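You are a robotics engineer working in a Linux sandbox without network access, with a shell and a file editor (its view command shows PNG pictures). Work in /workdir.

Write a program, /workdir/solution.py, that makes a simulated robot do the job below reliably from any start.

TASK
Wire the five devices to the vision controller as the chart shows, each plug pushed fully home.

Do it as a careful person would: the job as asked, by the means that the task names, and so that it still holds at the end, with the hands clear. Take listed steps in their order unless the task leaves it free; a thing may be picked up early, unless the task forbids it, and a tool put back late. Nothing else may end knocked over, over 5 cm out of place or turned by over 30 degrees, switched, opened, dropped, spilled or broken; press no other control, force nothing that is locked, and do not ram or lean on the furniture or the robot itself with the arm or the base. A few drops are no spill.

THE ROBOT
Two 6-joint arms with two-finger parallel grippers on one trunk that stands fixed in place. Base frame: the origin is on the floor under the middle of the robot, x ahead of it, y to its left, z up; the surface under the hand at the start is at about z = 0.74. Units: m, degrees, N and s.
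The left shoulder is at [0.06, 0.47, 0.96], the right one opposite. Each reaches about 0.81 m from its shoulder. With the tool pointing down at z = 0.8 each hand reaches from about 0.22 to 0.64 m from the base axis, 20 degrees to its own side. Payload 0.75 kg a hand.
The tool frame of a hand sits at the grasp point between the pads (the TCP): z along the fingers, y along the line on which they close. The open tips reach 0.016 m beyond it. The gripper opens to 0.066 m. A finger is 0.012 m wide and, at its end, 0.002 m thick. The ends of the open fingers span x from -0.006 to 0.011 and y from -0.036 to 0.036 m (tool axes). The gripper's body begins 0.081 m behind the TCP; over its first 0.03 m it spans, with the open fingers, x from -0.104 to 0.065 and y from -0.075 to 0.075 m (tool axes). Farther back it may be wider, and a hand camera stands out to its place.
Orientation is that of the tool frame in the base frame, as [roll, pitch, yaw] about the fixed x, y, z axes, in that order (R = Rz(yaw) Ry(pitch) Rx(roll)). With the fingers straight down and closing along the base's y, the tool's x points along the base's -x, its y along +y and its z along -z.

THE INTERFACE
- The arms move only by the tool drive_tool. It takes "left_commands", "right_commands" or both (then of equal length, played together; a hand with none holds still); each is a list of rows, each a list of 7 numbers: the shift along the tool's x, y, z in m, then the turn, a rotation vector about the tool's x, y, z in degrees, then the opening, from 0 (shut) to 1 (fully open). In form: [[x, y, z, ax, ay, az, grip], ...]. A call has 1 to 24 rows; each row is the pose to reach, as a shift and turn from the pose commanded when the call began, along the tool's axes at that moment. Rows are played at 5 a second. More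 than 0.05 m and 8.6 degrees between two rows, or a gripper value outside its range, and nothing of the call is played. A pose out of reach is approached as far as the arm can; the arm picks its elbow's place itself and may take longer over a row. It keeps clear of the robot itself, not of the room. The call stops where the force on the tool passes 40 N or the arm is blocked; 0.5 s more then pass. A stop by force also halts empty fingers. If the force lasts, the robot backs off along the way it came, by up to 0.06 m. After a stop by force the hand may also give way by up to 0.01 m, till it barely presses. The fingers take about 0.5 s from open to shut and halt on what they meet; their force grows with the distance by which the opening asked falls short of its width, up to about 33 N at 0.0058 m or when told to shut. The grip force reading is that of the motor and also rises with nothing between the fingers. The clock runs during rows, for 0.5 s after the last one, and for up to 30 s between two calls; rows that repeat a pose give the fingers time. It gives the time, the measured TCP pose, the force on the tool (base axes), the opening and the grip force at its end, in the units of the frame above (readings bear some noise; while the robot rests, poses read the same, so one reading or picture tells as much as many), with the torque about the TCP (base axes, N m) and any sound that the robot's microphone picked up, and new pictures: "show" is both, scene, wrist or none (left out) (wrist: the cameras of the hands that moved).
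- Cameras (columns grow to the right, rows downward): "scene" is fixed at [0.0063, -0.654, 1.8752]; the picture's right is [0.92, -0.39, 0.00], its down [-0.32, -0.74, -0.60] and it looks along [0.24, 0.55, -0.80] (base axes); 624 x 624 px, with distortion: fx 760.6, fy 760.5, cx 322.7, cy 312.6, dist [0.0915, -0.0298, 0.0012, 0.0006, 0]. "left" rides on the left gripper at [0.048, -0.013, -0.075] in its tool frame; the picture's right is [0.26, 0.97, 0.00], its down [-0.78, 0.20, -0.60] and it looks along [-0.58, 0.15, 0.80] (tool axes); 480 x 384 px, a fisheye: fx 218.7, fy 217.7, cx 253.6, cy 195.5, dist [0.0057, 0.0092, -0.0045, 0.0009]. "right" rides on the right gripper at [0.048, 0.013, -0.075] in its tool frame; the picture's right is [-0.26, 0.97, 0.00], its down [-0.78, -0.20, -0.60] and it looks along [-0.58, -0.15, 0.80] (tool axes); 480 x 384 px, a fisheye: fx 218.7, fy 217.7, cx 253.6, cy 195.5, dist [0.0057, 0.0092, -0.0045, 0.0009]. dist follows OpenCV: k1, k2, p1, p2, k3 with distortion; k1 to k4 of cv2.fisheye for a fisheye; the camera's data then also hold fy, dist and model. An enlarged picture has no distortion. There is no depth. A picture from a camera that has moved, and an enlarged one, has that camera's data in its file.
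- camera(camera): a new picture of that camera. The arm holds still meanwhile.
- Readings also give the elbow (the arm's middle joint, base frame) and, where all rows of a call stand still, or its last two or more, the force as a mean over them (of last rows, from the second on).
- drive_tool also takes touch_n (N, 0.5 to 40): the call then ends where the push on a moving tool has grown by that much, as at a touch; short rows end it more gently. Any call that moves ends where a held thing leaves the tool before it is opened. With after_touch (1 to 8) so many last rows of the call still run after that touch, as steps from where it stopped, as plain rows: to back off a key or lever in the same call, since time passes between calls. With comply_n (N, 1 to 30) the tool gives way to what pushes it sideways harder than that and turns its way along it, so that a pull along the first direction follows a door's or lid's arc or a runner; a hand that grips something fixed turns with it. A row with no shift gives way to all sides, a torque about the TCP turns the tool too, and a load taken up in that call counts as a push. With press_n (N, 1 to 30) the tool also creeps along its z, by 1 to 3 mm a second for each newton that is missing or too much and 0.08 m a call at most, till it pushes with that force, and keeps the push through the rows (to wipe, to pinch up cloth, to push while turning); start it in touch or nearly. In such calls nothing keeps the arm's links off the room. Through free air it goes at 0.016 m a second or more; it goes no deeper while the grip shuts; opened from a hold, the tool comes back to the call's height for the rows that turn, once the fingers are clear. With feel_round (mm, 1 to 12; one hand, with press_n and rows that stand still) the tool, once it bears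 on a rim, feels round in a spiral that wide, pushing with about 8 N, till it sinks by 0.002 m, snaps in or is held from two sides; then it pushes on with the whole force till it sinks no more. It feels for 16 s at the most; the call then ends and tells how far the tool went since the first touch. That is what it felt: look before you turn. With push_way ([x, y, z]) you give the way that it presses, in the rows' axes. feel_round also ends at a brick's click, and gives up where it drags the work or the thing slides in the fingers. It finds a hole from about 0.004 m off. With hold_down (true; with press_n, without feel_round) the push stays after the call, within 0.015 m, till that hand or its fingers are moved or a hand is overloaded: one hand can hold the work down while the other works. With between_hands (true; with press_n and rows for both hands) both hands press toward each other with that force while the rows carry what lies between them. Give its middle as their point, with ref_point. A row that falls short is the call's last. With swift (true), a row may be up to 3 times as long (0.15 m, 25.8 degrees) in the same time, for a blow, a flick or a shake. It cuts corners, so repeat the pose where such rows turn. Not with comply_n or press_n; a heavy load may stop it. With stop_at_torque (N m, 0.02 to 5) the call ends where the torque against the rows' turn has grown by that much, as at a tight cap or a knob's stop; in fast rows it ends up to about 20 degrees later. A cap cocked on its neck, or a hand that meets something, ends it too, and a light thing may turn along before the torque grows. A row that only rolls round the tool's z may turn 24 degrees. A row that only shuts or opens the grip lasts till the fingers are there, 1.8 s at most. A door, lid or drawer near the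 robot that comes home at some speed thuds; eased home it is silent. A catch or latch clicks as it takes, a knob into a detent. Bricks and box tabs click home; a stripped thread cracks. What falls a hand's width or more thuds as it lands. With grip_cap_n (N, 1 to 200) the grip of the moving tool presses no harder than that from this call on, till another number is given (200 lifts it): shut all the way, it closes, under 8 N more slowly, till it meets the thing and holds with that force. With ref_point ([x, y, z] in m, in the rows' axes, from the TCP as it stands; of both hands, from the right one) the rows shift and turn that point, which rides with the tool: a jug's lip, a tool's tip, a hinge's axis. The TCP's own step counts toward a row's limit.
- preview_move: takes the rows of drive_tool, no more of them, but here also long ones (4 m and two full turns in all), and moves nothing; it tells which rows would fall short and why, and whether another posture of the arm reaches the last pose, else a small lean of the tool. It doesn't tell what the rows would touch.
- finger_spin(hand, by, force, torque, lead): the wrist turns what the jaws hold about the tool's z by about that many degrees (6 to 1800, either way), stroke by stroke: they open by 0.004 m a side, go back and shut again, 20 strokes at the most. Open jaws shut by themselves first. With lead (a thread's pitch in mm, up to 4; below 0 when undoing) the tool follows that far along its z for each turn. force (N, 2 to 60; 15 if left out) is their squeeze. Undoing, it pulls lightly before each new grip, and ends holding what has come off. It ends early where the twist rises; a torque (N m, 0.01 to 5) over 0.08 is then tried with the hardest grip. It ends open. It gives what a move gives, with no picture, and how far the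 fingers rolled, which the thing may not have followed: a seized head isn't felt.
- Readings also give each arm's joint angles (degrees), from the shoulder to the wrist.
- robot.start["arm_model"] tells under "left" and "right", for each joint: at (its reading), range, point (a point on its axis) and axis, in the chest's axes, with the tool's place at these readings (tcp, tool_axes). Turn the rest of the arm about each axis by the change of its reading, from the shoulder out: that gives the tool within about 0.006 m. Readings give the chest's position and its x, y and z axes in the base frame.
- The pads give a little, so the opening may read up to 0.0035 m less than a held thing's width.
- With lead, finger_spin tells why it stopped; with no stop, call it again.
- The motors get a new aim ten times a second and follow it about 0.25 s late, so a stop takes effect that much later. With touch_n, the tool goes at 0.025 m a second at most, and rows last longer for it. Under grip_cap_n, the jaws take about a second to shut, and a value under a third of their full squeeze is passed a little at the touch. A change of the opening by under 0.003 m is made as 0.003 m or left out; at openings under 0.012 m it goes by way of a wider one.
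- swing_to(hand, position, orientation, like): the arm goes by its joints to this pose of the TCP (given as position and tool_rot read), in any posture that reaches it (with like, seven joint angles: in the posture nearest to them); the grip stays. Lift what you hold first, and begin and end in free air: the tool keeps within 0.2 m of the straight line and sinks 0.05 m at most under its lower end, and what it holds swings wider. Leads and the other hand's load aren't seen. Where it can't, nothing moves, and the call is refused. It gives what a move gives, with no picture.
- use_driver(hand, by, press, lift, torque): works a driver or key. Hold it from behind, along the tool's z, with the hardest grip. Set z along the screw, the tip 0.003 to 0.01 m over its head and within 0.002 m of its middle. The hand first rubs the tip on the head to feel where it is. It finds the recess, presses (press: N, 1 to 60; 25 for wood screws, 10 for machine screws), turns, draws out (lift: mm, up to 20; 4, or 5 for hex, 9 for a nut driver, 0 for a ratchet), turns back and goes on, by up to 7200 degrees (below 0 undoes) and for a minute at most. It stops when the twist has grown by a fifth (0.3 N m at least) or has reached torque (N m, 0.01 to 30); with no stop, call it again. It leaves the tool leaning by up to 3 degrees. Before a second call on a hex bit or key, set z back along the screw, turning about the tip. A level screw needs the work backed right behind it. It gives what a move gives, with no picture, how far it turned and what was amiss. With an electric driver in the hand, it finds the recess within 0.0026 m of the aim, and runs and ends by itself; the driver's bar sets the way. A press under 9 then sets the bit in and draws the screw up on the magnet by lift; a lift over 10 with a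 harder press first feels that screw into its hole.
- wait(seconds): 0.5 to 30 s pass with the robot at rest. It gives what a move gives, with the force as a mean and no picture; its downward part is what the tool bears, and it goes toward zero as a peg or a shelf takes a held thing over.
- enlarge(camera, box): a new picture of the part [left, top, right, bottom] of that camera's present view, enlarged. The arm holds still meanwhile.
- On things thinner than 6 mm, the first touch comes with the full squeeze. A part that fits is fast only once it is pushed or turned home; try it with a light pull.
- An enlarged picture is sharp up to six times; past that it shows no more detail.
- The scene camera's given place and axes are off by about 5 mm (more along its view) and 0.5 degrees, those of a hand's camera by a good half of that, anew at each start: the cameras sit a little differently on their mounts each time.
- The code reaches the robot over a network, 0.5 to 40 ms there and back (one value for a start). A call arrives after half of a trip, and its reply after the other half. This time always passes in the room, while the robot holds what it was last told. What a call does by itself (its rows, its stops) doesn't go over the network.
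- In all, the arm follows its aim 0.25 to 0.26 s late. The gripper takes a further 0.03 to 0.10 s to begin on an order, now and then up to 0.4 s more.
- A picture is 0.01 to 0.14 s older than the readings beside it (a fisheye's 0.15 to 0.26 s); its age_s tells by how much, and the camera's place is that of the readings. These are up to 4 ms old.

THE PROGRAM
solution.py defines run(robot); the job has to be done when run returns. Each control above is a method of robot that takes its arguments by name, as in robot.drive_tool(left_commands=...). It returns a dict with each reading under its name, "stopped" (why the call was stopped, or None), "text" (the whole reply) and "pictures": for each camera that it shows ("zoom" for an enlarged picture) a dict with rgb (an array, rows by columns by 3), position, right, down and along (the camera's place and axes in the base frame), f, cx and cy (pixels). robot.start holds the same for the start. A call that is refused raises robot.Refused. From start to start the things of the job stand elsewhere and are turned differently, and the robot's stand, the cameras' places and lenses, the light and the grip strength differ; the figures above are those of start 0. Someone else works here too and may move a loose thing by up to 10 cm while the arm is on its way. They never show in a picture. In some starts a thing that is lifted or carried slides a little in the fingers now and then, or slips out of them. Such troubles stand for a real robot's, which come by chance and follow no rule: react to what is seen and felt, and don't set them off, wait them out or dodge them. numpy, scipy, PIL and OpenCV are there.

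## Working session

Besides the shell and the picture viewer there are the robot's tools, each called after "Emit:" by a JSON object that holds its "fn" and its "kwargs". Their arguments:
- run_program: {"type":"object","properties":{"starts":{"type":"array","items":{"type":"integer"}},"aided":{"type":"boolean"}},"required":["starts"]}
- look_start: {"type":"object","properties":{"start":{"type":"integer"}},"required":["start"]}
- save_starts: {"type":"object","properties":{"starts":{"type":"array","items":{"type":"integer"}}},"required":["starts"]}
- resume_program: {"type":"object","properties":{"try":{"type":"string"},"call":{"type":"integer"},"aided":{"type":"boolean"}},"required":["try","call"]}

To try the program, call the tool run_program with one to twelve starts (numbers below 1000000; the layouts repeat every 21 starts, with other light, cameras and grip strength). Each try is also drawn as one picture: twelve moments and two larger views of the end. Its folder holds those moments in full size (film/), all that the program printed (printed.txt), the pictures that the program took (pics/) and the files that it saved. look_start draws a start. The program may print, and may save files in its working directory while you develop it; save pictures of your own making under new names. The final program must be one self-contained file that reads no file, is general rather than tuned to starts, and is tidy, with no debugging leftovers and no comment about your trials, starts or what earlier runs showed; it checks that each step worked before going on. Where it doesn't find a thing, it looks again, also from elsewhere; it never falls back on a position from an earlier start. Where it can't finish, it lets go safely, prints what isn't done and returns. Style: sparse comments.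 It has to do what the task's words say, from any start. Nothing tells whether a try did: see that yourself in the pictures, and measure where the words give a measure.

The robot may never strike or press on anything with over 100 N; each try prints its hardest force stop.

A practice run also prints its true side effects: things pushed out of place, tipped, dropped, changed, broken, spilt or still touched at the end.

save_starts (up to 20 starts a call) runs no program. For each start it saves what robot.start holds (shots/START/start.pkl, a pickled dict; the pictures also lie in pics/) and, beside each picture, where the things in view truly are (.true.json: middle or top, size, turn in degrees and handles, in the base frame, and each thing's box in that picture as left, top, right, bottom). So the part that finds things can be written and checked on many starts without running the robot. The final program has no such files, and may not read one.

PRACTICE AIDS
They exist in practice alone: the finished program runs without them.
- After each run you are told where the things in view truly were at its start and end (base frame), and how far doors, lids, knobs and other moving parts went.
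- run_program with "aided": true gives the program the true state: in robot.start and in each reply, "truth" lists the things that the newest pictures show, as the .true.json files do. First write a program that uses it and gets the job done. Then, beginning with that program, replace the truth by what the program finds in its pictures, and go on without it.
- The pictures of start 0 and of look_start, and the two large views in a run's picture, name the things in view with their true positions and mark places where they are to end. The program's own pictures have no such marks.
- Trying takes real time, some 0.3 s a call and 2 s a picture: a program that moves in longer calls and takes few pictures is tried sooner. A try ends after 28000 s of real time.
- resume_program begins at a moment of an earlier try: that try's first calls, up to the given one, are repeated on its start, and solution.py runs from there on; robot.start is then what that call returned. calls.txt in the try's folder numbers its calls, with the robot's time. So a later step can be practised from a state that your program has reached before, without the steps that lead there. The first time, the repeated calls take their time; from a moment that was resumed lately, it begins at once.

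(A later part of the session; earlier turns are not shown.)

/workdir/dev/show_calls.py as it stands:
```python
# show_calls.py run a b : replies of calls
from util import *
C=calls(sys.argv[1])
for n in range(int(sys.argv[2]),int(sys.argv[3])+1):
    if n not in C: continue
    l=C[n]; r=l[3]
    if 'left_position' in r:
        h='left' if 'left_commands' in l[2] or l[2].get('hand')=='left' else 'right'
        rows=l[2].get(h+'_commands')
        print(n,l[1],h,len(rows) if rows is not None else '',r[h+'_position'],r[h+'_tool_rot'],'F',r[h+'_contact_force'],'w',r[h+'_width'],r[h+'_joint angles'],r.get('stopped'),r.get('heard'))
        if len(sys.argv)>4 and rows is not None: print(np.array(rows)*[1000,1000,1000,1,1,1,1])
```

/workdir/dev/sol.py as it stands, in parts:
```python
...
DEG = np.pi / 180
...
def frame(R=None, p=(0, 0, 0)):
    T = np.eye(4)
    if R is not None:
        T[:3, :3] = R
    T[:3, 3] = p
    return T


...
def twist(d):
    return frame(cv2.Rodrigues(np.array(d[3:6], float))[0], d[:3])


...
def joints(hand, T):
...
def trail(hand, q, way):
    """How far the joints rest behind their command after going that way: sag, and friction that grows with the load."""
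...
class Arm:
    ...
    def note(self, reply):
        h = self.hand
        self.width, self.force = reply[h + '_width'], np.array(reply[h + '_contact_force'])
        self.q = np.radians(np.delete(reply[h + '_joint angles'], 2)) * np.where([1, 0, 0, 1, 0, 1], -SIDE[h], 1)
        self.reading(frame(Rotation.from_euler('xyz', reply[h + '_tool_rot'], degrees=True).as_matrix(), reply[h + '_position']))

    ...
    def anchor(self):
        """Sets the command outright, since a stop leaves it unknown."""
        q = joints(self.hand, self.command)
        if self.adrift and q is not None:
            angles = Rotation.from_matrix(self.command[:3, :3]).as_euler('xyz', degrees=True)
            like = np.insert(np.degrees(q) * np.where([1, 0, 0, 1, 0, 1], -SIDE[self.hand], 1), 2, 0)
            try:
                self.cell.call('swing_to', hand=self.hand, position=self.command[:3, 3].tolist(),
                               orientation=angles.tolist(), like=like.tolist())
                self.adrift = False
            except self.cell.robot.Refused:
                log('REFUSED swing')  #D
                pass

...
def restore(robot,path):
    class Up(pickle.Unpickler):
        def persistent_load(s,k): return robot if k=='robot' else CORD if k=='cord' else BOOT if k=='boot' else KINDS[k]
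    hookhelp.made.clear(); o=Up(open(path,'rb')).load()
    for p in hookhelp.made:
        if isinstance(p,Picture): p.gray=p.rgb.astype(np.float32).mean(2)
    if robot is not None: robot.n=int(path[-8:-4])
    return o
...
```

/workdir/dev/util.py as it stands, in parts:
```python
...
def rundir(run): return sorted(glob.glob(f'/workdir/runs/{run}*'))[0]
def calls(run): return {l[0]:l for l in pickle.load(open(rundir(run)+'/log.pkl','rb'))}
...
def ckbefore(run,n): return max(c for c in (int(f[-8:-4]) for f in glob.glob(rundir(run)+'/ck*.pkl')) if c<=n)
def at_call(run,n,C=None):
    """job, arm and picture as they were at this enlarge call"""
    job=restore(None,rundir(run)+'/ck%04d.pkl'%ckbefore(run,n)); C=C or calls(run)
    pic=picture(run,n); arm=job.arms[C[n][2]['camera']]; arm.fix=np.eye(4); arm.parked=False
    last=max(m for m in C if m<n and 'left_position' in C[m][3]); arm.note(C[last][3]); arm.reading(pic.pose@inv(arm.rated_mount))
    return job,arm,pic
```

```bash
cd /workdir; cat src/10_geometry.py src/21_face.py; head -c 1500 src/20_glyphs.py
```

```text
from itertools import product

import cv2
import numpy as np
from scipy.spatial.transform import Rotation

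MM = 0.001
DEG = np.pi / 180
HANDS = ('left', 'right')
SIDE = {'left': 1.0, 'right': -1.0}
TABLE = 0.74


# ---------------------------------------------------------------- geometry

def frame(R=None, p=(0, 0, 0)):
    T = np.eye(4)
    if R is not None:
        T[:3, :3] = R
    T[:3, 3] = p
    return T


def shift(x=0.0, y=0.0, z=0.0):
    return frame(None, (x, y, z))


def turn(axis, angle):
    c, s = np.cos(angle), np.sin(angle)
    i, j = (axis + 1) % 3, (axis + 2) % 3
    T = np.eye(4)
    T[i, i], T[i, j], T[j, i], T[j, j] = c, -s, s, c
    return T


def inv(T):
    return frame(T[:3, :3].T, -T[:3, :3].T @ T[:3, 3])


def place(T, X):
    return np.asarray(X, float) @ T[:3, :3].T + T[:3, 3]


def twist(d):
    return frame(cv2.Rodrigues(np.array(d[3:6], float))[0], d[:3])


def untwist(T):
    return np.r_[T[:3, 3], Rotation.from_matrix(T[:3, :3]).as_rotvec()]


def unit(v):
    return v / (np.linalg.norm(v, axis=-1, keepdims=True) + 1e-12)


def wrap(a):
    return (a + np.pi) % (2 * np.pi) - np.pi


def heading(T):
    return np.arctan2(T[1, 0], T[0, 0])


def roll_of(T):
    """The roll of a thing that is the same either way up."""
    return wrap(2 * np.arctan2(T[2, 1], T[2, 2])) / 2


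def spread(length, angle):
    """Information on a pose that is known to within these lengths and angles."""
    return np.diag(1 / np.r_[np.broadcast_to(length, 3), np.broadcast_to(angle, 3)] ** 2)


def adjoint(T):
    R = T[:3, :3]
    return np.block([[R, np.cross(T[:3, 3], R.T).T], [np.zeros((3, 3)), R]])


def level(P):
    return frame(None, P[:3, 3]) @ turn(2, heading(P))


def tool_axes(pitch, yaw=0.0, lean=0.0):
    """Fingers down, tipped by pitch toward the heading yaw and rolled by lean about it."""
    return turn(2, yaw) @ turn(0, lean) @ turn(1, np.pi - pitch)


# ---------------------------------------------------------------- kinematics

UPPER, BEND, FORE, REACH = np.hypot(0.3, 0.05955), np.arctan2(0.05955, 0.3), 0.3, 0.19975


def shoulder(hand):
    return np.array([0.06, 0.47 * SIDE[hand], 0.96])


def links(hand, q):
    """Frames at the elbow, the wrist and the tool."""
    elbow = frame(None, shoulder(hand)) @ turn(2, q[0]) @ turn(1, q[1] + BEND) @ shift(z=UPPER)
    wrist = elbow @ turn(1, q[2] - BEND) @ shift(z=FORE) @ turn(2, q[3])
    return elbow, wrist, wrist @ turn(1, q[4]) @ turn(2, q[5]) @ shift(z=REACH)


def forward(hand, q):
    return links(hand, q)[2]


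def joints(hand, T):
    w = T[:3, 3] - REACH * T[:3, 2] - shoulder(hand)
    d = np.linalg.norm(w)
    if not 0.1 < d < UPPER + FORE - 1e-4:
        return None
    waist, slope = np.arctan2(w[1], w[0]), np.arctan2(np.hypot(w[0], w[1]), w[2])
    upper = slope - np.arccos((UPPER ** 2 + d * d - FORE ** 2) / (2 * UPPER * d)) - BEND
    fore = slope + np.arccos((FORE ** 2 + d * d - UPPER ** 2) / (2 * FORE * d))
    M = (turn(2, waist) @ turn(1, fore)).T @ T
    return np.array([waist, upper, fore - upper, np.arctan2(M[1, 2], M[0, 2]),
                     np.arccos(np.clip(M[2, 2], -1, 1)), np.arctan2(M[2, 1], -M[2, 0])])


# ---------------------------------------------------------------- pictures

class Picture:
    def __init__(self, data):
        self.rgb = np.ascontiguousarray(data['rgb'])
        self.gray = self.rgb.astype(np.float32).mean(2)
        self.f = np.array([data['f'], data.get('fy', data['f'])])
        self.c = np.array([data['cx'], data['cy']])
        self.fisheye = data.get('model') == 'fisheye'
        self.k = data.get('dist')
        u, _, v = np.linalg.svd(np.array([data['right'], data['down'], data['along']]).T)
        self.pose = frame(u @ v, data['position'])

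    def stretch(self, t):
        k, t2 = self.k, t * t
        return 1 + t2 * (k[0] + t2 * (k[1] + t2 * (k[2] + t2 * k[3])))

    def project(self, X):
        if not self.fisheye:
            return X[..., :2] / np.maximum(X[..., 2:], 1e-4) * self.f + self.c
        r = np.hypot(X[..., :1], X[..., 1:2]) + 1e-12
        t = np.arctan2(r, X[..., 2:])
        return X[..., :2] * (t * self.stretch(t) / r) * self.f + self.c

    def rays(self, uv):
        v = (np.asarray(uv, float) - self.c) / self.f
        if not self.fisheye:
            return unit(np.concatenate([v, np.ones_like(v[..., :1])], -1))
        t = r = np.hypot(v[..., :1], v[..., 1:]) + 1e-12
        for _ in range(6):
            t = r / self.stretch(t)
        return np.concatenate([v / r * np.sin(t), np.cos(t)], -1)

    def inside(self, uv, margin=2):
        return ((uv > margin) & (uv < np.array(self.gray.shape[::-1]) - 1 - margin)).all(-1)

    def sample(self, X, image=None):
        uv = self.project(X).astype(np.float32)
        return cv2.remap(self.gray if image is None else image, uv[..., 0], uv[..., 1], cv2.INTER_LINEAR)
# word: letter height, height over the socket, left edges of the letters, half size of the socket's outline (mm)
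WORDS = {
    'NETWORK': (4.96, 18.16, (-18.28, -13.11, -8.67, -4.44, 2.68, 8.36, 13.52), (6.84, 4.89)),
    'CAMERA': (5.74, 18.16, (-18.1, -12.27, -5.92, 1.1, 6.59, 12.21), (6.84, 4.89)),
    'LIGHT': (7.63, 18.1, (-15.92, -9.25, -6.37, 2.4, 9.83), (3.59,)),
    'TRIGGER': (5.73, 18.19, (-18.59, -13.1, -7.26, -5.14, 1.2, 7.73, 13.25), (2.61,)),
    'READER': (6.03, 18.21, (-17.9, -11.59, -6.31, 0.46, 6.62, 12.47), (7.0, 3.17)),
    'MONITOR': (5.48, 18.05, (-17.94, -11.65, -5.23, 0.47, 2.2, 7.09, 13.32), (8.0, 3.15)),
    'VISIONCONTROLLER': (5.23, -23.93, (-39.66, -34.19, -32.36, -27.2, -25.31, -19.31, -12.08, -6.79, -0.8, 4.23,
                                        9.21, 14.3, 20.29, 24.85, 29.4, 34.39), ()),
}
PORTS = {'NETWORK': 0.11, 'CAMERA': 0.066, 'LIGHT': 0.022, 'TRIGGER': -0.022, 'READER': -0.066, 'MONITOR': -0.11}
DEVICES = {'CAMERA': 0.375, 'LIGHT': 0.28, 'TRIGGER': 0.188, 'READER': -0.195, 'MONITOR': -0.33}
LABELS = [*PORTS.items(), *DEVICES.items(), ('VISIONCONTROLLER', 0.0)]
SOCKET_Z = 0.782
DOT = 0.1 * MM
drawn = {}


def lettering(word, blur):
    """The word and its socket's outline as an image centred on the socket, DOT to the pixel."""
    if (word, blur) in drawn:
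        return drawn[word, blur]
    if blur:
        image = cv2.GaussianBlur(lettering(word, 0), (0, 0), blur)
    else:
        cap, z, edges, outline = WORDS[word]
        nx, nz = (250 if outline else 470), 320
        fine = np.zeros((4 * (2 * nz + 1), 4 * (2 * nx + 1)), np.uint8)
        for letter, x in zip(word, edges):
            loops = [np.array(s.split(), float).reshape(-1, 2) for s in GLYPHS[letter].split(',')]
            loops = [((p - [0, 30]) * cap / 60 + [x, -z]) * 10 + [nx + 0.375, nz + 0.375] for p in loops]
            cv2.fillPoly(fine, [np.round(p * 64).astype(np.int32) for p in loops], 255, cv2.LINE_8, 4)
        image = cv2.resize(fine.astype(np.float32) / 255, None, fx=0.25, fy=0.25, interpolation=cv2.INTER_AREA)
        if outline:
            X, Z = np.meshgrid(np.arange(-nx, nx + 1) / 10, np.arange(-nz, nz + 1) / 10)
            d = np.hypot(X, Z) - outline[0] if len(outline) == 1 else np.maximum(abs(X) - outline[0], abs(Z) - outline[1])
            image += (0.65 * np.exp(-0.5 * (d / 0.25) ** 2)).astype(np.float32)
    drawn[word, blur] = image
    return image


def face_grid(y, z, ny, nz, step):
    Y, Z = np.meshgrid(y - np.arange(-ny, ny + 1) * step, z - np.arange(-nz, nz + 1) * step)
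    return np.stack([0 * Y, Y, Z], -1)


def pattern(word, y, z, ny, nz, step, blur):
    image = lettering(word, round(1.3 ** round(np.log(blur / DOT) / np.log(1.3)), 2))
    uv = ((np.array(image.shape[::-1]) - 1) / 2 - face_grid(y, z, ny, nz, step)[..., 1:] / DOT).astype(np.float32)
    return cv2.remap(image, uv[..., 0], uv[..., 1], cv2.INTER_LINEAR)


def patches(word):
    z, outline = WORDS[word][1] * MM, WORDS[word][3]
    if not outline:
        return [(y * MM, z, 0.005, 0.0038) for y in range(-36, 37, 8)]
    socket = [(0, 0, 0.0055, 0.0055)] if len(outline) == 1 else [(y, 0, 0.0045, 0.007) for y in (-0.006, 0.006)]
    return [(y * MM, z, 0.0045, 0.0055) for y in range(-15, 16, 6)] + socket


def match_patch(pic, rig, word, y0, patch, search):
    """Where a bit of lettering shows: its place on the rig, its ray, its spread and its score."""
    y, z, hy, hz = patch
    X = np.array([0, y0 + y, z])
    v = place(rig, X)
    if v[2] < 0.5 * np.linalg.norm(v) or v @ rig[:3, 0] < 0.35 * np.linalg.norm(v):
        return None
    uv = pic.project(place(rig, X + np.array([[0, 0, 0], [0, MM, 0], [0, 0, MM], [0, hy, hz], [0, -hy, hz],
                                              [0, hy, -hz], [0, -hy, -hz]])))
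    pixel = MM / np.sqrt(np.linalg.norm(uv[1] - uv[0]) * np.linalg.norm(uv[2] - uv[0]))
    if not pic.inside(uv).all() or pixel > 0.9 * MM:
        return None
    step = max(0.15 * MM, 0.6 * pixel)
    ny, nz, n = int(hy / step), int(hz / step), int(search / step) + 2
    seen = pic.sample(place(rig, face_grid(X[1], z, ny + n, nz + n, step)))
    s = cv2.matchTemplate(seen, pattern(word, y, z, ny, nz, step, np.hypot(0.14 * MM, 1.1 * pixel)), cv2.TM_CCOEFF_NORMED)
    j, i = np.unravel_index(s.argmax(), s.shape)
    if min(i, j) == 0 or max(i, j) == 2 * n or s[j, i] < 0.78:
        return None
    s = s[j - 1:j + 2, i - 1:i + 2].astype(float)
    cross = (s[2, 2] + s[0, 0] - s[2, 0] - s[0, 2]) / 4
    curve = -np.array([[s[1] @ [1, -2, 1], cross], [cross, s[:, 1] @ [1, -2, 1]]])
    if np.linalg.eigvalsh(curve)[0] < 1e-4:
        return None
    d = np.clip(np.linalg.solve(curve, np.array([s[1, 2] - s[1, 0], s[2, 1] - s[0, 1]]) / 2), -1, 1) + [i - n, j - n]
    sigma = max(0.04 * MM, 0.2 * pixel) * (1 + 8 * (1 - s[1, 1]))
    return np.r_[X, unit(place(rig, X - np.r_[0, d] * step)), sigma]


def match_face(pics, camera, search):
    rig, found = inv(camera), []
    for word, y0 in LABELS:
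        for patch in patches(word):
            for pic in pics[::-1]:
                m = match_patch(pic, rig, word, y0, patch, search)
                if m is not None:
                    found.append(m)
                    break
    return np.array(found).reshape(-1, 7)


def face_error(camera, found):
    c, d = camera[:3, 3], found[:, 3:6] @ camera[:3, :3].T
    return (c - d * c[0] / d[:, :1] - found[:, :3])[:, 1:] / found[:, 6:]


def solve_face(guess, found, prior):
    """Robust camera pose from the matches, with the information that they give on it."""
    d = np.zeros(6)
    for scale in (100, 30, 10, 5, 3, 2, 2, 2, 2):
        camera = guess @ twist(d)
        e = face_error(camera, found)
        w = np.repeat((1 + (e ** 2).sum(1) / scale ** 2) ** (-1.0 if scale > 3 else -2.0), 2)
        J = np.stack([(face_error(camera @ twist(k * 1e-6), found) - e).ravel() for k in np.eye(6)], 1) / 1e-6
        info = J.T @ (J * w[:, None])
        d -= np.linalg.solve(info + prior, J.T @ (w * e.ravel()) + prior @ d)
    return guess @ twist(d), info, found[np.linalg.norm(e, axis=1) < 3]


def fit_face(pics, guess, prior, searches=(0.004, 0.0012)):
    camera = guess
    for search in searches:
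        found = match_face(pics, camera, search)
        if len(found) < 2:
            return guess, np.zeros((6, 6)), found[:0]
        camera, info, good = solve_face(guess, found, prior)
    return camera, info, good


def search_face(pic, guess):
    """The camera's pose on the rig from a guess that may be some centimetres and degrees off."""
    step, rig, c = 0.6 * MM, inv(guess), guess[:3, 3]
    way = guess[:3, :3] @ pic.rays(np.array(pic.gray.shape[::-1]) / 2)
    middle = np.array([0, *(c - c[0] * way / way[0])[1:]])
    kernel = np.ones((int(pic.f[0] * 0.025) | 1,) * 2, np.uint8)
    ground = cv2.morphologyEx(pic.gray, cv2.MORPH_OPEN, kernel)
    strokes = (np.minimum(pic.gray - ground, 90) * (ground < 130)).astype(np.float32)
    grid = face_grid(0, 0, int(0.12 / step), int(0.08 / step), step)
    grain = np.random.default_rng(0).random(grid.shape[:2], np.float32) * 8
    shapes = {word: pattern(word, 0, 0.018, 35, 9, step, 0.6 * MM) for word in PORTS}
    hits = []
    for scale in np.exp(np.arange(-0.24, 0.25, 0.04)):
        for angle in np.arange(-9, 10, 3) * DEG:
            points = scale * place(turn(0, angle), grid) + middle
            seen = pic.sample(place(rig, points), strokes) + grain
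            for word, shape in shapes.items():
                s = cv2.matchTemplate(seen, shape, cv2.TM_CCOEFF_NORMED)
                j, i = np.unravel_index(s.argmax(), s.shape)
                hits.append((s[j, i], word, scale, angle, points[j + 9, i + 35]))
    best = guess, np.zeros((6, 6)), []
    for _, word, scale, angle, X in sorted(hits, key=lambda h: -h[0])[:10]:
        for y in (y for name, y in LABELS if name == word and abs(y - X[1]) < 0.19):
            start = shift(0, y, 0.018) @ turn(0, -angle) @ frame(guess[:3, :3], (c - X) / scale)
            fit = fit_face([pic], start, spread(0.02, 0.2), (0.005, 0.003, 0.0012))
            if len(fit[2]) > len(best[2]):
                best = fit
        if len(best[2]) >= 20:
            break
    return best


# ---------------------------------------------------------------- the lettered faces of the rig
# Rig frame: origin on the controller's face at socket height, x into the face, y to the left.

GLYPHS = {
    'A': '0 60 22 0 37 0 59 60 46 60 41 45 18 45 13 60, 29 10 21 35 38 35',
    'C': '30 -1 44 2 52 9 55 16 44 19 39 12 30 9 19 12 13 21 13 37 18 47 30 51 40 48 45 40 56 44 49 55 30 61 12 56 3 47 0 30 3 14 13 3',
    'D': '0 0 22 0 38 3 49 12 53 30 49 46 39 57 24 60 0 60, 13 10 24 10 35 13 40 22 40 37 35 47 24 50 13 50',
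    'E': '0 0 47 0 47 10 13 10 13 25 45 25 45 34 13 34 13 50 49 50 49 60 0 60',
    'G': '31 -1 45 2 54 9 57 15 45 18 40 12 31 9 19 12 13 22 13 37 19 48 31 51 40 49 46 46 46 38 32 38 32 29 58 29 58 51 46 58 30 61 13 56 3 46 0 30 3 14 14 3',
    'H': '0 0 13 0 13 24 39 24 39 0 51 0 51 60 39 60 39 34 13 34 13 60 0 60',
    'I': '0 0 13 0 13 60 0 60',
    'K': '0 0 13 0 13 27 40 0 54 0 29 25 56 60 42 60 20 32 13 38 13 60 0 60',
    'L': '0 0 13 0 13 50 45 50 45 60 0 60',
    'M': '0 0 17 0 31 46 44 0 61 0 61 60 50 60 50 11 35 60 26 60 11 11 11 60 0 60',
    'N': '0 0 14 0 40 45 40 0 51 0 51 60 37 60 11 14 11 60 0 60',
    'O': '30 -1 47 3 57 13 61 30 57 46 46 57 30 61 14 57 3 46 0 30 3 13 14 3, 30 9 42 13 48 23 48 37 42 47 30 51 19 47 13 37 13 23 19 13',
    'R': '0 0 30 0 43 2 50 9 52 18 49 29 39 35 55 60 41 60 27 37 13 37 13 60 0 60, 13 10 29 10 37 12 39 18 37 25 29 27 13 27',
    'S': '25 -1 41 2 49 14 37 16 33 10 25 8 16 11 14 16 18 21 40 27 49 35 50 46 43
```

```bash
cd /workdir; awk '$1>=329 && $1<=398' runs/027_start29/log.txt | cut -c1-150; echo; awk '$1>=390 && $1<=445' runs/027_start24/log.txt | cut -c1-150
```

```text
329 ends yellow 0.66 (True, '[364.9 58.0 -110.0]', 60)
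329 errands (-0.022, 0.0) 0.8p 1.4p 5.3p 9.1p
329 PLUG yellow left -0.022 [364.9 58.0 -110.0] (0.016, 0) [30.0 0.0 -15.0 0.0]
331 lying [0.99] 0.989 [367.8 58.3 744.4 0.2 -0.8 -105.3]
331 hindrance 0.016 0
333 lying [0.98] 0.982 [367.5 59.3 744.8 -0.1 0.0 -105.0]
334 down [-1.7 -0.4 -0.0] [-4.1 2.6 3.0]
335 grip 11.6
335 inhand 0
339 face 3 [-1.3 -0.6 0.6]
339 held 0.939 [0.5 0.0 0.4 -0.1 0.0 0.1]
340 near [-16.0 2.3 -0.1 -14.8 0.1 0.3] F [-5.2 7.1 2.0] w 11.6
341 face 3 [-0.4 0.2 -0.3]
341 held 0.981 [-0.0 0.0 0.0 -0.1 -0.1 -0.0]
342 at [-7.8 1.1 -1.9 -14.7 0.1 -0.3] F [-4.7 7.1 1.5] w 11.6
343 face 3 [0.3 -0.6 0.5]
343 held 0.976 [-0.2 -0.0 0.1 -0.0 0.1 -0.0]
344 at [-5.2 2.8 -7.1 -14.7 0.5 -0.1] F [-5.6 7.9 1.5] w 11.6
345 at [-6.0 2.3 -5.8 -14.4 0.5 0.2] F [-5.3 7.4 2.0] w 11.6
346 at [-4.2 4.0 -4.2 -14.6 0.4 0.1] F [-5.0 6.5 1.8] w 11.6
347 at [-6.2 2.3 -5.6 -14.1 0.3 0.1] F [-5.3 7.4 1.8] w 11.6
348 touch [-0.5 3.7 -3.8 -14.6 0.4 0.2] F [-5.1 6.6 2.3] w 11.6
349 touch [0.1 2.5 -3.3 -14.8 0.6 0.3] F [-8.9 9.0 2.8] w 11.6
350 touch [0.4 2.1 -3.5 -15.0 0.7 0.2] F [-12.9 9.5 4.0] w 11.6
351 face 3 [-0.2 0.4 0.1]
351 held 0.978 [-0.3 0.0 0.1 0.0 0.2 -0.0]
351 missed [-0.3 2.6 -3.3 -14.9 1.0 0.2] F [-12.9 9.5 4.0] w 11.6
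353 near [-15.8 1.9 -2.6 -15.1 0.4 0.5] F [-5.1 6.5 1.8] w 11.6
354 face 3 [0.2 -0.3 0.7]
354 held 0.981 [0.3 0.0 -0.1 -0.1 -0.3 -0.1]
355 at [-8.7 2.9 -3.0 -14.8 0.4 0.2] F [-5.5 6.6 3.5] w 11.6
356 face 3 [-0.4 0.4 -1.1]
356 held 0.996 [-0.2 -0.0 0.1 -0.0 0.1 -0.0]
357 at [-6.7 3.6 -8.1 -14.3 0.9 0.4] F [-5.1 7.6 1.3] w 11.6
358 at [-4.2 4.6 -7.1 -14.7 0.8 0.5] F [-4.4 6.8 1.5] w 11.6
359 at [-5.3 2.9 -4.3 -14.4 0.7 0.2] F [-5.9 7.8 2.4] w 11.6
360 at [-4.9 1.5 -3.9 -15.0 -0.0 0.1] F [-5.8 7.4 2.3] w 11.6
361 touch [-1.2 3.6 -6.8 -14.5 0.8 0.4] F [-4.3 6.3 1.3] w 11.6
362 touch [-0.2 3.7 -7.3 -14.4 0.9 0.3] F [-9.3 8.4 2.8] w 11.6
363 touch [0.1 3.2 -7.6 -14.3 1.0 0.4] F [-13.6 10.4 3.9] w 11.6
364 face 2 [0.1 -0.1 0.4]
364 held 0.978 [-0.1 -0.0 -0.0 -0.0 0.2 -0.0]
364 missed [-0.0 3.3 -7.0 -14.3 1.2 0.3] F [-13.6 10.4 3.9] w 11.6
366 near [-16.5 3.8 -4.4 -14.6 0.3 0.5] F [-3.6 5.8 2.6] w 11.6
367 face 3 [-0.1 -0.2 -0.1]
367 held 0.994 [0.1 0.0 -0.0 -0.0 -0.2 -0.0]
368 at [-8.4 3.8 -4.9 -14.7 0.6 0.6] F [-5.1 5.8 2.7] w 11.6
369 face 2 [0.0 -0.1 -0.0]
369 held 0.96 [-0.1 -0.0 0.0 -0.0 0.1 0.0]
370 at [-6.4 1.3 -5.9 -14.5 0.6 0.2] F [-6.0 6.8 2.4] w 11.6
371 at [-1.7 2.6 -1.1 -15.1 0.1 0.4] F [-5.5 8.0 1.7] w 11.6
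372 at [-5.6 1.4 -4.0 -14.6 0.4 0.3] F [-5.6 8.9 1.5] w 11.6
373 at [-4.3 0.2 0.0 -15.1 0.2 0.1] F [-4.9 6.4 1.4] w 11.6
374 touch [-0.3 2.6 -2.7 -14.9 0.3 0.2] F [-6.8 6.8 0.9] w 11.6
375 touch [-0.2 0.7 -3.4 -14.9 0.6 0.1] F [-9.4 9.6 2.9] w 11.6
376 touch [-0.1 0.5 -3.4 -14.7 0.6 -0.2] F [-10.5 7.2 2.3] w 11.6
377 face 3 [0.0 0.1 0.1]
377 held 0.975 [-0.2 -0.0 0.1 0.0 0.2 0.0]
377 missed [-0.4 1.0 -3.2 -14.6 0.8 -0.2] F [-10.5 7.2 2.3] w 11.6
379 near [-14.8 3.2 -1.2 -15.2 0.1 0.3] F [-4.6 7.6 1.6] w 11.6
380 face 3 [-0.0 -0.2 0.1]
380 held 0.99 [0.3 0.0 -0.1 -0.1 -0.3 -0.0]
381 at [-6.9 3.9 -6.4 -14.6 0.7 0.2] F [-5.6 7.8 1.7] w 11.6
382 face 2 [0.0 -0.1 0.1]
382 held 0.996 [-0.1 -0.0 0.1 -0.0 -0.0 -0.0]
383 at [-6.5 1.4 -4.5 -14.5 0.2 -0.0] F [-5.3 8.6 2.3] w 11.6
384 at [-3.2 4.5 -5.1 -14.4 0.4 0.2] F [-5.6 8.1 2.2] w 11.6
385 at [-6.2 3.9 -2.7 -14.6 0.5 0.2] F [-5.6 7.7 1.8] w 11.6
386 at [-8.2 2.1 -7.7 -14.1 0.7 -0.1] F [-4.8 7.7 1.6] w 11.6
387 touch [-3.6 1.5 -8.1 -14.1 0.7 -0.1] F [-5.8 8.1 1.1] w 11.6
388 touch [0.0 4.4 -8.0 -14.3 0.7 0.0] F [-6.6 6.7 1.8] w 11.6
389 touch [0.3 4.1 -8.2 -14.1 0.9 0.3] F [-13.1 10.3 5.0] w 11.6
390 face 2 [-0.1 0.4 -0.3]
390 held 0.957 [-0.1 0.0 0.0 0.0 0.1 0.0]
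390 missed [-0.2 4.9 -8.1 -14.1 1.1 0.4] F [-13.1 10.3 5.0] w 11.6
393 lay [357.7 -86.7 757.7 179.6 30.0 97.0] 11.6
395 CHECKPOINT yellow

390 ends yellow 0.74 (True, '[318.5 -37.2 -60.0]', 60)
390 errands (-0.022, 0.0) 0.8p 1.4p 5.2p 8.8p
390 PLUG yellow right -0.022 [318.5 -37.2 -60.0] (0.016, 0) [25.0 0.0 -0.0 0.0]
392 lying [0.99] 0.994 [317.2 -39.4 746.1 0.0 -0.1 -63.9]
392 hindrance 0.016 0
394 lying [0.98] 0.976 [316.9 -39.3 746.2 0.4 0.1 -63.9]
395 down [0.1 1.0 -0.2] [-2.4 -6.1 2.6]
396 grip 11.6
396 inhand 0
399 face 5 [0.7 0.3 0.2]
399 held 0.936 [-0.4 0.0 -0.5 -0.0 0.0 -0.1]
400 near [-15.1 1.5 0.3 0.0 0.0 -0.0] F [-6.8 -9.6 0.7] w 11.6
401 face 4 [0.1 0.6 0.2]
401 held 0.973 [-0.1 0.0 0.1 -0.0 -0.1 0.0]
402 at [-5.0 -1.6 0.0 -0.1 -0.0 0.2] F [-6.3 -8.9 1.7] w 11.6
403 face 6 [0.1 -0.2 0.2]
403 held 0.997 [-0.3 0.0 0.1 -0.0 0.2 -0.1]
404 at [-3.9 0.3 -0.4 0.1 0.1 -0.1] F [-7.2 -9.4 2.3] w 11.6
405 at [-2.4 -0.1 0.3 -0.2 -0.0 -0.1] F [-7.4 -9.9 1.2] w 11.6
406 touch [-0.0 1.1 -1.3 -0.2 -0.0 0.0] F [-7.5 -9.9 1.0] w 11.6
407 touch [-0.0 1.4 -1.9 -0.2 0.4 0.1] F [-11.8 -10.7 2.5] w 11.6
408 touch [0.0 1.4 -2.0 -0.3 0.5 0.1] F [-10.6 -5.8 3.7] w 11.6
409 felt [23.4 3.2 13.8 0.5 1.6 1.2] F [4.7 4.5 0.1] w 11.6
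410 anchored [23.3 5.6 19.1 0.7 1.6 1.2] F [-10.4 -12.1 0.5] w 11.6
411 face 5 [0.1 0.8 0.2]
411 held 0.287 [-2.5 0.5 -2.0 0.1 3.1 -1.9]
411 missed [23.3 7.1 19.4 0.8 1.6 1.3] F [-10.4 -12.1 0.5] w 11.6
413 near [-13.9 -1.5 1.3 -0.1 0.0 -0.0] F [-5.7 -7.6 1.2] w 11.6
414 face 4 [0.1 -0.8 -0.5]
414 held 0.199 [1.7 -0.1 -7.5 0.1 32.5 0.4]
415 at [-4.6 -0.3 -0.3 -0.1 0.1 -0.1] F [-7.8 -9.4 1.4] w 11.6
416 face 4 [-0.1 0.1 0.3]
416 held 0.31 [3.0 0.3 -3.7 -0.2 6.1 -2.6]
417 touch [0.6 0.9 -0.3 0.1 0.0 -0.0] F [-1.4 -1.8 0.8] w 11.6
418 touch [9.7 -7.3 -0.2 -0.1 -0.1 -0.7] F [-7.1 -9.4 1.3] w 11.6
419 face 4 [-0.1 0.2 0.0]
419 held 0.0897 [4.2 -0.0 -2.2 -0.0 13.0 -0.3]
419 missed [9.8 -6.6 -0.0 -0.0 -0.1 -0.7] F [-7.1 -9.4 1.3] w 11.6
421 near [-16.1 0.8 0.8 0.1 -0.0 0.0] F [-6.6 -8.8 0.2] w 11.6
422 face 4 [-0.1 -0.3 -0.3]
422 held 0.172 [5.5 -0.2 6.2 0.1 -7.6 0.3]
423 at [-3.5 0.0 -0.3 0.2 0.0 0.3] F [-5.6 -9.2 1.5] w 11.6
424 face 4 [0.2 0.1 0.5]
424 held 0.137 [4.3 0.2 3.9 0.2 -14.1 -1.1]
425 at [-3.3 -0.1 -0.3 -0.0 0.0 -0.2] F [-7.4 -10.3 1.0] w 11.6
426 touch [0.6 0.7 -1.2 -0.1 0.1 -0.1] F [-8.0 -9.6 0.7] w 11.6
427 touch [10.1 -5.9 0.3 -0.1 -0.2 -0.7] F [-7.6 -8.8 0.6] w 11.6
428 face 4 [0.0 0.3 0.0]
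428 held 0.123 [4.2 -0.0 -2.5 -0.0 12.7 -0.4]
428 missed [10.0 -5.3 0.5 -0.0 -0.1 -0.7] F [-7.6 -8.8 0.6] w 11.6
430 near [-14.0 -0.6 1.1 -0.0 -0.0 -0.0] F [-6.4 -9.2 1.0] w 11.6
431 face 3 [-0.0 -0.4 -0.5]
431 held 0.206 [3.2 0.1 8.4 0.3 -22.9 -1.0]
432 at [-5.0 -0.9 -0.3 -0.3 -0.1 -0.1] F [-6.1 -8.3 1.2] w 11.6
433 face 4 [-0.0 0.1 0.0]
433 held 0.163 [4.4 0.2 3.8 0.3 -13.9 -1.0]
434 touch [0.9 0.4 -1.5 -0.0 0.4 0.0] F [-5.5 -6.9 1.3] w 11.6
435 touch [10.4 -7.2 -0.7 0.2 0.3 -0.6] F [-6.3 -8.3 1.6] w 11.6
436 face 4 [0.2 0.0 0.2]
436 held 0.177 [1.0 0.3 -0.6 -0.2 10.3 -2.0]
436 missed [10.6 -6.7 -0.3 0.2 0.3 -0.6] F [-6.3 -8.3 1.6] w 11.6
439 lay [321.1 -73.3 758.5 180.0 25.1 117.9] 11.6
441 CHECKPOINT yellow
442 HEARD thud
445 ends yellow 0.86 (True, '[283.6 -171.2 -80.0]', 60)
445 option left -0.022 5.9 1.44 0.016 0
445 option right -0.022 4.72 0.798 0.016 0
445 errands (-0.022, 0.0) 7.3r 5.5r
445 MOVE yellow right -0.022 [283.6 -171.2 -80.0] (0.016, 0.004) [10.0 0.0] to [420.0 -255.0 -57.0]
```

```bash
cd /workdir/dev; python3 show_calls.py 027_start29 338 360 | cut -c1-200; python3 - <<'E'
from util import *
C=calls('027_start29')
for n in (344,345,346):
    print(C[n][3]['text'][:900]); print(np.array(C[n][2]['left_commands'])*[1000,1000,1000,1,1,1,1])
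E
```

```text
338 drive_tool left 7 [0.4432, -0.0174, 0.8114] [-163.0, 29.0, -169.6] F [-1.4, 1.8, 2.4] w 0.0116 [57.8, 47.8, 0.0, 69.8, -30.9, 38.7, 84.0] None None
340 drive_tool left 4 [0.4678, -0.0178, 0.7935] [-163.3, 29.2, -169.7] F [-5.2, 7.1, 2.0] w 0.0116 [55.7, 52.6, 0.0, 64.1, -29.6, 38.8, 80.9] None None
342 drive_tool left 7 [0.4764, -0.019, 0.7919] [-163.6, 29.0, -170.4] F [-4.7, 7.1, 1.5] w 0.0116 [54.9, 54.0, 0.0, 61.4, -27.9, 39.6, 77.9] None None
344 drive_tool left 9 [0.4789, -0.0168, 0.7863] [-163.7, 28.7, -170.2] F [-5.6, 7.9, 1.5] w 0.0116 [54.5, 54.6, 0.0, 61.1, -27.5, 39.4, 77.7] None None
345 drive_tool left 10 [0.4781, -0.0175, 0.7877] [-164.0, 28.8, -170.0] F [-5.3, 7.4, 2.0] w 0.0116 [54.8, 54.7, 0.0, 60.8, -27.9, 40.1, 78.3] None None
346 drive_tool left 10 [0.4799, -0.0158, 0.7892] [-163.8, 28.8, -170.0] F [-5.0, 6.5, 1.8] w 0.0116 [54.5, 54.3, 0.0, 61.2, -27.7, 39.7, 77.9] None None
347 drive_tool left 10 [0.478, -0.0175, 0.7879] [-164.3, 29.0, -170.2] F [-5.3, 7.4, 1.8] w 0.0116 [54.8, 54.7, 0.0, 60.6, -28.1, 40.3, 78.2] None None
348 drive_tool left 2 [0.4836, -0.0161, 0.7895] [-163.8, 28.8, -169.9] F [-5.1, 6.6, 2.3] w 0.0116 [54.2, 54.9, 0.0, 60.0, -27.3, 40.2, 77.2] None None
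349 drive_tool left 3 [0.4842, -0.0173, 0.7901] [-163.6, 28.6, -169.7] F [-8.9, 9.0, 2.8] w 0.0116 [54.1, 55.0, 0.0, 59.5, -26.7, 40.4, 76.9] None None
350 drive_tool left 3 [0.4845, -0.0177, 0.7899] [-163.5, 28.4, -169.7] F [-12.9, 9.5, 4.0] w 0.0116 [54.1, 55.2, 0.0, 59.2, -26.4, 40.4, 76.6] None None
352 drive_tool left 9 [0.4633, -0.0171, 0.7926] [-163.4, 28.8, -169.4] F [6.0, -10.0, -4.0] w 0.0116 [56.0, 52.1, 0.0, 65.0, -29.7, 38.8, 81.8] None None
353 drive_tool left 3 [0.4688, -0.0183, 0.7906] [-163.1, 29.0, -169.3] F [-5.1, 6.5, 1.8] w 0.0116 [55.6, 53.0, 0.0, 63.8, -29.4, 38.6, 81.1] None None
355 drive_tool left 7 [0.4754, -0.017, 0.7897] [-163.7, 28.7, -169.8] F [-5.5, 6.6, 3.5] w 0.0116 [54.9, 54.0, 0.0, 61.8, -28.0, 39.6, 78.8] None None
357 drive_tool left 9 [0.4781, -0.0168, 0.7859] [-164.3, 28.5, -169.9] F [-5.1, 7.6, 1.3] w 0.0116 [54.7, 55.0, 0.0, 60.3, -27.4, 40.5, 77.9] None None
358 drive_tool left 10 [0.4805, -0.0159, 0.7867] [-163.9, 28.6, -169.6] F [-4.4, 6.8, 1.5] w 0.0116 [54.5, 54.9, 0.0, 60.5, -27.6, 40.1, 78.2] None None
359 drive_tool left 10 [0.4794, -0.0174, 0.7895] [-164.2, 28.7, -170.1] F [-5.9, 7.8, 2.4] w 0.0116 [54.6, 54.7, 0.0, 60.2, -27.4, 40.7, 77.5] None None
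360 drive_tool left 10 [0.4796, -0.0188, 0.7894] [-163.3, 29.3, -169.8] F [-5.8, 7.4, 2.3] w 0.0116 [54.8, 54.6, 0.0, 60.9, -28.4, 39.4, 78.7] None None
time: 581.2
left_position: [0.4789, -0.0168, 0.7863]
left_tool_rot: [-163.7, 28.7, -170.2]
left_contact_force: [-5.6, 7.9, 1.5]
left_wrist_torque: [-0.08, -0.05, -0.06]
left_width: 0.0116
left_gripper_force: 25.9
left_joint angles: [54.5, 54.6, 0.0, 61.1, -27.5, 39.4, 77.7]
left_elbow: [0.2221, 0.2429, 1.0851]
right_position: [0.327, -0.2224, 1.1741]
right_tool_rot: [-178.2, 0.6, -165.7]
right_contact_force: [-0.2, 0.5, 1.0]
right_wrist_torque: [0.04, 0.02, 0.01]
right_width: 0.0
right_gripper_force: 20.5
right_joint angles: [43.9, 6.1, 0.0, 59.9, -2.0, 114.4, 28.7]
right_elbow: [0.126, -0.407, 1.252]
left joints allow a turn about the tool's z of: [250.0, -90.0]
chest position: [0.0001, 0.0001, 0.9601]
chest axes: [[1.0, 0.0, 0.0], [0.0, 1.0, 0.0], [0.0, 0.0, 1.0]]
[[ -0.56  -1.6   -4.87   0.27  -0.22  -0.18   0.  ]
 [ -1.07  -3.13  -9.75   0.54  -0.44  -0.37   0.  ]
 [ -1.55  -4.61 -14.63   0.82  -0.65  -0.55   0.  ]
 [  0.39  -2.63 -11.07   0.49  -0.46  -0.46   0.  ]
 [  2.34  -0.63  -7.52   0.16  -0.28  -0.37   0.  ]
 [  1.37   0.64  -3.81  -0.07  -0.14  -0.31   0.  ]
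 [  0.43   1.96  -0.12  -0.3   -0.01  -0.25   0.  ]
 [ -0.49   3.32   3.57  -0.52   0.13  -0.19   0.  ]
 [ -0.49   3.32   3.57  -0.52   0.13  -0.19   0.  ]]
time: 583.7
left_position: [0.4781, -0.0175, 0.7877]
left_tool_rot: [-164.0, 28.8, -170.0]
left_contact_force: [-5.3, 7.4, 2.0]
left_wrist_torque: [-0.08, -0.04, -0.09]
left_width: 0.0116
left_gripper_force: 26.1
left_joint angles: [54.8, 54.7, 0.0, 60.8, -27.9, 40.1, 78.3]
left_elbow: [0.2209, 0.2421, 1.0851]
right_position: [0.327, -0.2224, 1.1741]
right_tool_rot: [-178.2, 0.6, -165.7]
right_contact_force: [0.5, 0.0, 0.4]
right_wrist_torque: [0.01, 0.0, -0.02]
right_width: 0.0
right_gripper_force: 20.2
right_joint angles: [43.9, 6.1, 0.0, 59.9, -2.0, 114.4, 28.7]
right_elbow: [0.126, -0.407, 1.252]
left joints allow a turn about the tool's z of: [250.0, -90.0]
chest position: [0.0001, 0.0001, 0.9601]
chest axes: [[1.0, 0.0, 0.0], [0.0, 1.0, 0.0], [0.0, 0.0, 1.0]]
[[ -0.31  -1.97  -4.83   0.27  -0.21  -0.07   0.  ]
 [ -0.58  -3.89  -9.68   0.54  -0.42  -0.14   0.  ]
 [ -0.82  -5.76 -14.54   0.82  -0.63  -0.21   0.  ]
 [ -1.03  -7.57 -19.41   1.09  -0.83  -0.28   0.  ]
 [  0.88  -5.62 -15.82   0.76  -0.64  -0.19   0.  ]
 [  2.81  -3.65 -12.25   0.43  -0.45  -0.1    0.  ]
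 [  1.84  -2.42  -8.54   0.2   -0.32  -0.04   0.  ]
 [  0.89  -1.15  -4.84  -0.02  -0.18   0.02   0.  ]
 [ -0.03   0.16  -1.14  -0.25  -0.04   0.08   0.  ]
 [ -0.03   0.16  -1.14  -0.25  -0.04   0.08   0.  ]]
time: 586.2
left_position: [0.4799, -0.0158, 0.7892]
left_tool_rot: [-163.8, 28.8, -170.0]
left_contact_force: [-5.0, 6.5, 1.8]
left_wrist_torque: [-0.04, -0.08, -0.07]
left_width: 0.0116
left_gripper_force: 25.6
left_joint angles: [54.5, 54.3, 0.0, 61.2, -27.7, 39.7, 77.9]
left_elbow: [0.2222, 0.2431, 1.086]
right_position: [0.327, -0.2224, 1.1742]
right_tool_rot: [-178.2, 0.6, -165.7]
right_contact_force: [-0.2, 0.3, 0.5]
right_wrist_torque: [0.04, 0.04, 0.02]
right_width: 0.0
right_gripper_force: 20.6
right_joint angles: [43.9, 6.1, 0.0, 59.9, -2.0, 114.4, 28.7]
right_elbow: [0.126, -0.407, 1.252]
left joints allow a turn about the tool's z of: [250.0, -90.0]
chest position: [0.0001, 0.0001, 0.9601]
chest axes: [[1.0, 0.0, 0.0], [0.0, 1.0, 0.0], [0.0, 0.0, 1.0]]
[[ -0.83  -2.13  -4.82   0.39  -0.23  -0.13   0.  ]
 [ -1.63  -4.22  -9.66   0.78  -0.45  -0.26   0.  ]
 [ -2.38  -6.24 -14.52   1.18  -0.67  -0.39   0.  ]
 [ -3.1   -8.22 -19.39   1.58  -0.89  -0.53   0.  ]
 [ -1.18  -6.3  -15.78   1.25  -0.7   -0.43   0.  ]
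 [  0.75  -4.36 -12.19   0.92  -0.51  -0.34   0.  ]
 [ -0.23  -3.15  -8.47   0.69  -0.38  -0.28   0.  ]
 [ -1.18  -1.89  -4.77   0.46  -0.24  -0.22   0.  ]
 [ -2.11  -0.6   -1.07   0.24  -0.1   -0.16   0.  ]
 [ -2.11  -0.6   -1.07   0.24  -0.1   -0.16   0.  ]]
```

```bash
cd /workdir/dev; cat > t40.py <<'E'
from util import *
run,h,a,b=sys.argv[1],sys.argv[2],int(sys.argv[3]),int(sys.argv[4])
C=calls(run); ck=ckbefore(run,a); job=restore(None,rundir(run)+'/ck%04d.pkl'%ck); arm=job.arms[h]; cmd=arm.command
print('bias',arm.bias/DEG)
for n in range(ck+1,b+1):
    l=C[n]
    if l[1]=='swing_to' and l[2]['hand']==h: cmd=frame(Rotation.from_euler('xyz',l[2]['orientation'],degrees=True).as_matrix(),l[2]['position'])
    if h+'_commands' in l[2]:
        rows=np.array(l[2][h+'_commands']); Q=[joints(h,cmd@twist(r[:6]*np.repeat([1,DEG],3))) for r in rows]
        cmd=cmd@twist(rows[-1][:6]*np.repeat([1,DEG],3)); arm.note(l[3])
        if n>=a: print(n,'q',arm.q/DEG,'cmd-q',(Q[-1]-arm.q)/DEG,'sag',trail(h,arm.q,0)[1:3]/DEG,'fr',(trail(h,arm.q,1)-trail(h,arm.q,0))[1:3]/DEG,'min',(np.min(Q,0)-arm.q)[1]/DEG,l[3]['stopped'])
E
python3 t40.py 027_start29 left 336 388
```

```text
bias [ 0.42  0.17 -0.84 -0.67  0.48  0.84]
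336 q [-42.61  36.71  95.66 -39.62  43.31  89.87] cmd-q [ 0.17 -2.28 -0.44  0.35  0.48 -0.24] sag [-1.1  -0.37] fr [0.81 0.36] min -2.2764777339172793 None
337 q [-55.6   42.05  73.94  19.84  39.42 -56.38] cmd-q [ 0.39 -0.11 -2.2  -0.44  0.37  0.94] sag [-1.28 -0.48] fr [0.92 0.38] min -14.195331568460354 None
338 q [-57.77  47.78  69.83  31.    38.66 -84.17] cmd-q [ 0.27  0.18 -2.17 -0.41  0.62  1.21] sag [-1.32 -0.48] fr [0.95 0.37] min -5.165383810615896 None
340 q [-55.69  52.53  64.16  29.68  38.75 -80.97] cmd-q [ 0.35  0.23 -2.53 -0.76  0.53  1.57] sag [-1.36 -0.48] fr [0.97 0.38] min -2.96954509653925 None
342 q [-54.91  53.98  61.44  27.94  39.54 -78.05] cmd-q [ 0.42  0.34 -2.67 -0.66  0.71  1.15] sag [-1.37 -0.49] fr [0.98 0.38] min -1.6742089518007162 None
344 q [-54.53  54.62  61.2   27.66  39.27 -77.89] cmd-q [ 0.32  0.19 -2.82 -0.51  1.32  1.09] sag [-1.38 -0.48] fr [0.98 0.38] min -2.816339006724919 None
345 q [-54.76  54.69  60.74  27.91  40.07 -78.3 ] cmd-q [ 0.47  0.01 -2.36 -0.63  0.88  1.44] sag [-1.38 -0.48] fr [0.98 0.38] min -2.9985460386541134 None
346 q [-54.47  54.35  61.15  27.73  39.69 -77.93] cmd-q [ 0.29  0.18 -2.77 -0.55  1.12  1.15] sag [-1.38 -0.48] fr [0.98 0.38] min -2.831701460770555 None
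347 q [-54.85  54.75  60.59  28.19  40.36 -78.34] cmd-q [ 0.54 -0.09 -2.21 -0.94  0.6   1.53] sag [-1.38 -0.48] fr [0.98 0.38] min -3.10132481205892 None
348 q [-54.19  54.88  60.02  27.3   40.15 -77.27] cmd-q [ 0.41  0.1  -2.75 -0.9   0.77  1.3 ] sag [-1.38 -0.49] fr [0.99 0.38] min 0.09996195752704709 None
349 q [-54.15  55.08  59.46  26.84  40.39 -77.  ] cmd-q [ 1.47  0.14 -2.83 -0.51  0.71  1.45] sag [-1.38 -0.49] fr [0.99 0.38] min 0.0187132479519707 None
350 q [-54.07  55.18  59.24  26.41  40.41 -76.64] cmd-q [ 2.5   0.27 -3.27 -0.16  0.86  1.49] sag [-1.39 -0.49] fr [0.99 0.38] min 0.15107148687058483 None
352 q [-56.    52.13  65.01  29.69  38.78 -81.74] cmd-q [ 0.14 -1.96 -1.4  -0.08  0.08  0.82] sag [-1.35 -0.48] fr [0.97 0.37] min -1.9561741123763543 None
353 q [-55.61  53.05  63.7   29.53  38.67 -81.19] cmd-q [ 0.47 -0.09 -2.34 -0.81  0.85  1.76] sag [-1.36 -0.48] fr [0.97 0.38] min -1.485054490343603 None
355 q [-54.91  53.94  61.86  28.06  39.62 -78.84] cmd-q [ 0.58  0.34 -3.17 -1.04  1.06  1.84] sag [-1.37 -0.48] fr [0.98 0.38] min -1.6795456559495618 None
357 q [-54.71  54.97  60.39  27.56  40.5  -78.13] cmd-q [ 0.62 -0.02 -2.36 -0.61  0.65  1.36] sag [-1.38 -0.48] fr [0.99 0.38] min -3.035700493314943 None
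358 q [-54.45  54.88  60.53  27.62  40.08 -78.2 ] cmd-q [ 0.36  0.08 -2.5  -0.67  1.08  1.42] sag [-1.38 -0.48] fr [0.99 0.38] min -2.938495389635453 None
359 q [-54.64  54.75  60.18  27.44  40.64 -77.63] cmd-q [ 0.36  0.01 -2.15 -0.22  0.54  0.85] sag [-1.38 -0.49] fr [0.99 0.38] min -3.004185394883064 None
360 q [-54.75  54.56  60.95  28.57  39.3  -78.85] cmd-q [ 0.46  0.12 -2.92 -0.93  1.42  1.8 ] sag [-1.38 -0.49] fr [0.98 0.38] min -2.892460267240871 None
361 q [-54.26  55.49  59.19  27.09  40.76 -77.25] cmd-q [ 0.38 -0.16 -2.28 -0.54  0.81  1.3 ] sag [-1.39 -0.49] fr [0.99 0.38] min -0.16012196489985825 None
362 q [-54.15  55.69  58.81  26.78  40.95 -76.81] cmd-q [ 1.37 -0.13 -2.55 -0.3   0.79  1.26] sag [-1.39 -0.49] fr [0.99 0.38] min -0.2443658127450945 None
363 q [-54.17  55.97  58.21  26.55  41.45 -76.58] cmd-q [ 2.49 -0.17 -2.61 -0.15  0.45  1.45] sag [-1.39 -0.49] fr [0.99 0.38] min -0.2879190482459716 None
365 q [-56.2   52.57  64.78  30.43  39.25 -82.29] cmd-q [ 0.22 -2.21 -1.26 -0.68  0.13  1.3 ] sag [-1.35 -0.48] fr [0.97 0.37] min -2.2074174846820998 None
366 q [-55.69  53.1   63.89  30.04  39.02 -81.42] cmd-q [ 0.44  0.04 -2.63 -1.17  0.73  1.92] sag [-1.36 -0.48] fr [0.97 0.37] min -1.3497293053737847 None
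368 q [-54.91  54.27  61.35  28.2   40.2  -79.15] cmd-q [ 0.48  0.18 -2.83 -1.01  0.89  2.  ] sag [-1.37 -0.48] fr [0.98 0.38] min -1.846764093525918 None
370 q [-54.86  55.02  60.05  27.82  40.63 -78.2 ] cmd-q [ 0.65 -0.18 -2.03 -0.74  0.53  1.35] sag [-1.38 -0.49] fr [0.99 0.38] min -3.197236716730317 None
371 q [-54.43  54.57  60.31  28.09  39.97 -78.3 ] cmd-q [ 0.39 -0.04 -2.28 -0.81  0.86  1.45] sag [-1.38 -0.49] fr [0.99 0.38] min -3.0569122230523673 None
372 q [-54.83  54.83  60.16  28.09  40.55 -78.47] cmd-q [ 0.57 -0.2  -2.13 -0.86  0.56  1.63] sag [-1.38 -0.49] fr [0.99 0.38] min -3.218626013599584 None
373 q [-54.73  54.5   60.14  27.84  40.3  -78.06] cmd-q [ 0.6  -0.01 -2.11 -0.65  0.56  1.21] sag [-1.38 -0.49] fr [0.99 0.38] min -3.031161535251349 None
374 q [-54.26  55.01  59.61  27.5   40.33 -77.43] cmd-q [ 0.52  0.19 -2.71 -0.63  0.88  1.4 ] sag [-1.38 -0.49] fr [0.99 0.38] min 0.18759867684916687 None
375 q [-54.28  55.48  58.64  26.8   40.9  -76.77] cmd-q [ 1.64 -0.05 -2.39 -0.    0.48  1.15] sag [-1.39 -0.49] fr [0.99 0.38] min -0.16425589369782162 None
376 q [-54.28  55.53  58.57  26.78  40.94 -76.38] cmd-q [ 2.74  0.15 -2.97 -0.06  0.62  1.18] sag [-1.39 -0.49] fr [0.99 0.38] min 0.02772816967140595 None
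378 q [-56.13  52.72  64.23  30.23  39.25 -81.93] cmd-q [ 0.27 -2.47 -0.73 -0.17 -0.21  0.85] sag [-1.36 -0.48] fr [0.97 0.37] min -2.466977266044384 None
379 q [-55.51  52.71  64.24  30.17  38.35 -81.47] cmd-q [ 0.38  0.33 -2.99 -0.98  1.06  1.88] sag [-1.36 -0.48] fr [0.97 0.38] min -1.0604198616324156 None
381 q [-54.68  54.54  61.06  27.74  40.12 -78.21] cmd-q [ 0.27  0.   -2.48 -0.35  0.99  0.98] sag [-1.38 -0.48] fr [0.98 0.38] min -2.0172909814308047 None
383 q [-54.9   54.74  60.52  28.29  40.34 -78.4 ] cmd-q [ 0.52 -0.01 -2.57 -0.79  1.05  1.46] sag [-1.38 -0.48] fr [0.98 0.38] min -3.0279638822173607 None
384 q [-54.44  54.81  60.39  27.86  40.41 -77.89] cmd-q [ 0.28 -0.11 -2.44 -0.73  1.02  1.12] sag [-1.38 -0.48] fr [0.99 0.38] min -3.12447424382691 None
385 q [-54.67  54.2   61.12  27.89  40.27 -78.25] cmd-q [ 0.31  0.41 -3.17 -0.73  1.15  1.45] sag [-1.38 -0.48] fr [0.98 0.38] min -2.6032483087562226 None
386 q [-54.93  54.96  60.46  27.82  40.65 -77.97] cmd-q [ 0.58  0.12 -2.52 -0.66  0.8   1.2 ] sag [-1.38 -0.48] fr [0.98 0.38] min -2.8987772640779657 None
387 q [-54.58  55.72  59.01  27.27  41.11 -77.05] cmd-q [ 0.56 -0.08 -2.19 -0.61  0.71  1.09] sag [-1.39 -0.49] fr [0.99 0.38] min -0.08270710844057844 None
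388 q [-54.09  55.67  59.07  26.95  40.91 -76.59] cmd-q [ 1.17  0.2  -2.9  -0.36  1.09  1.05] sag [-1.39 -0.49] fr [0.99 0.38] min 0.08276318708444169 None
```

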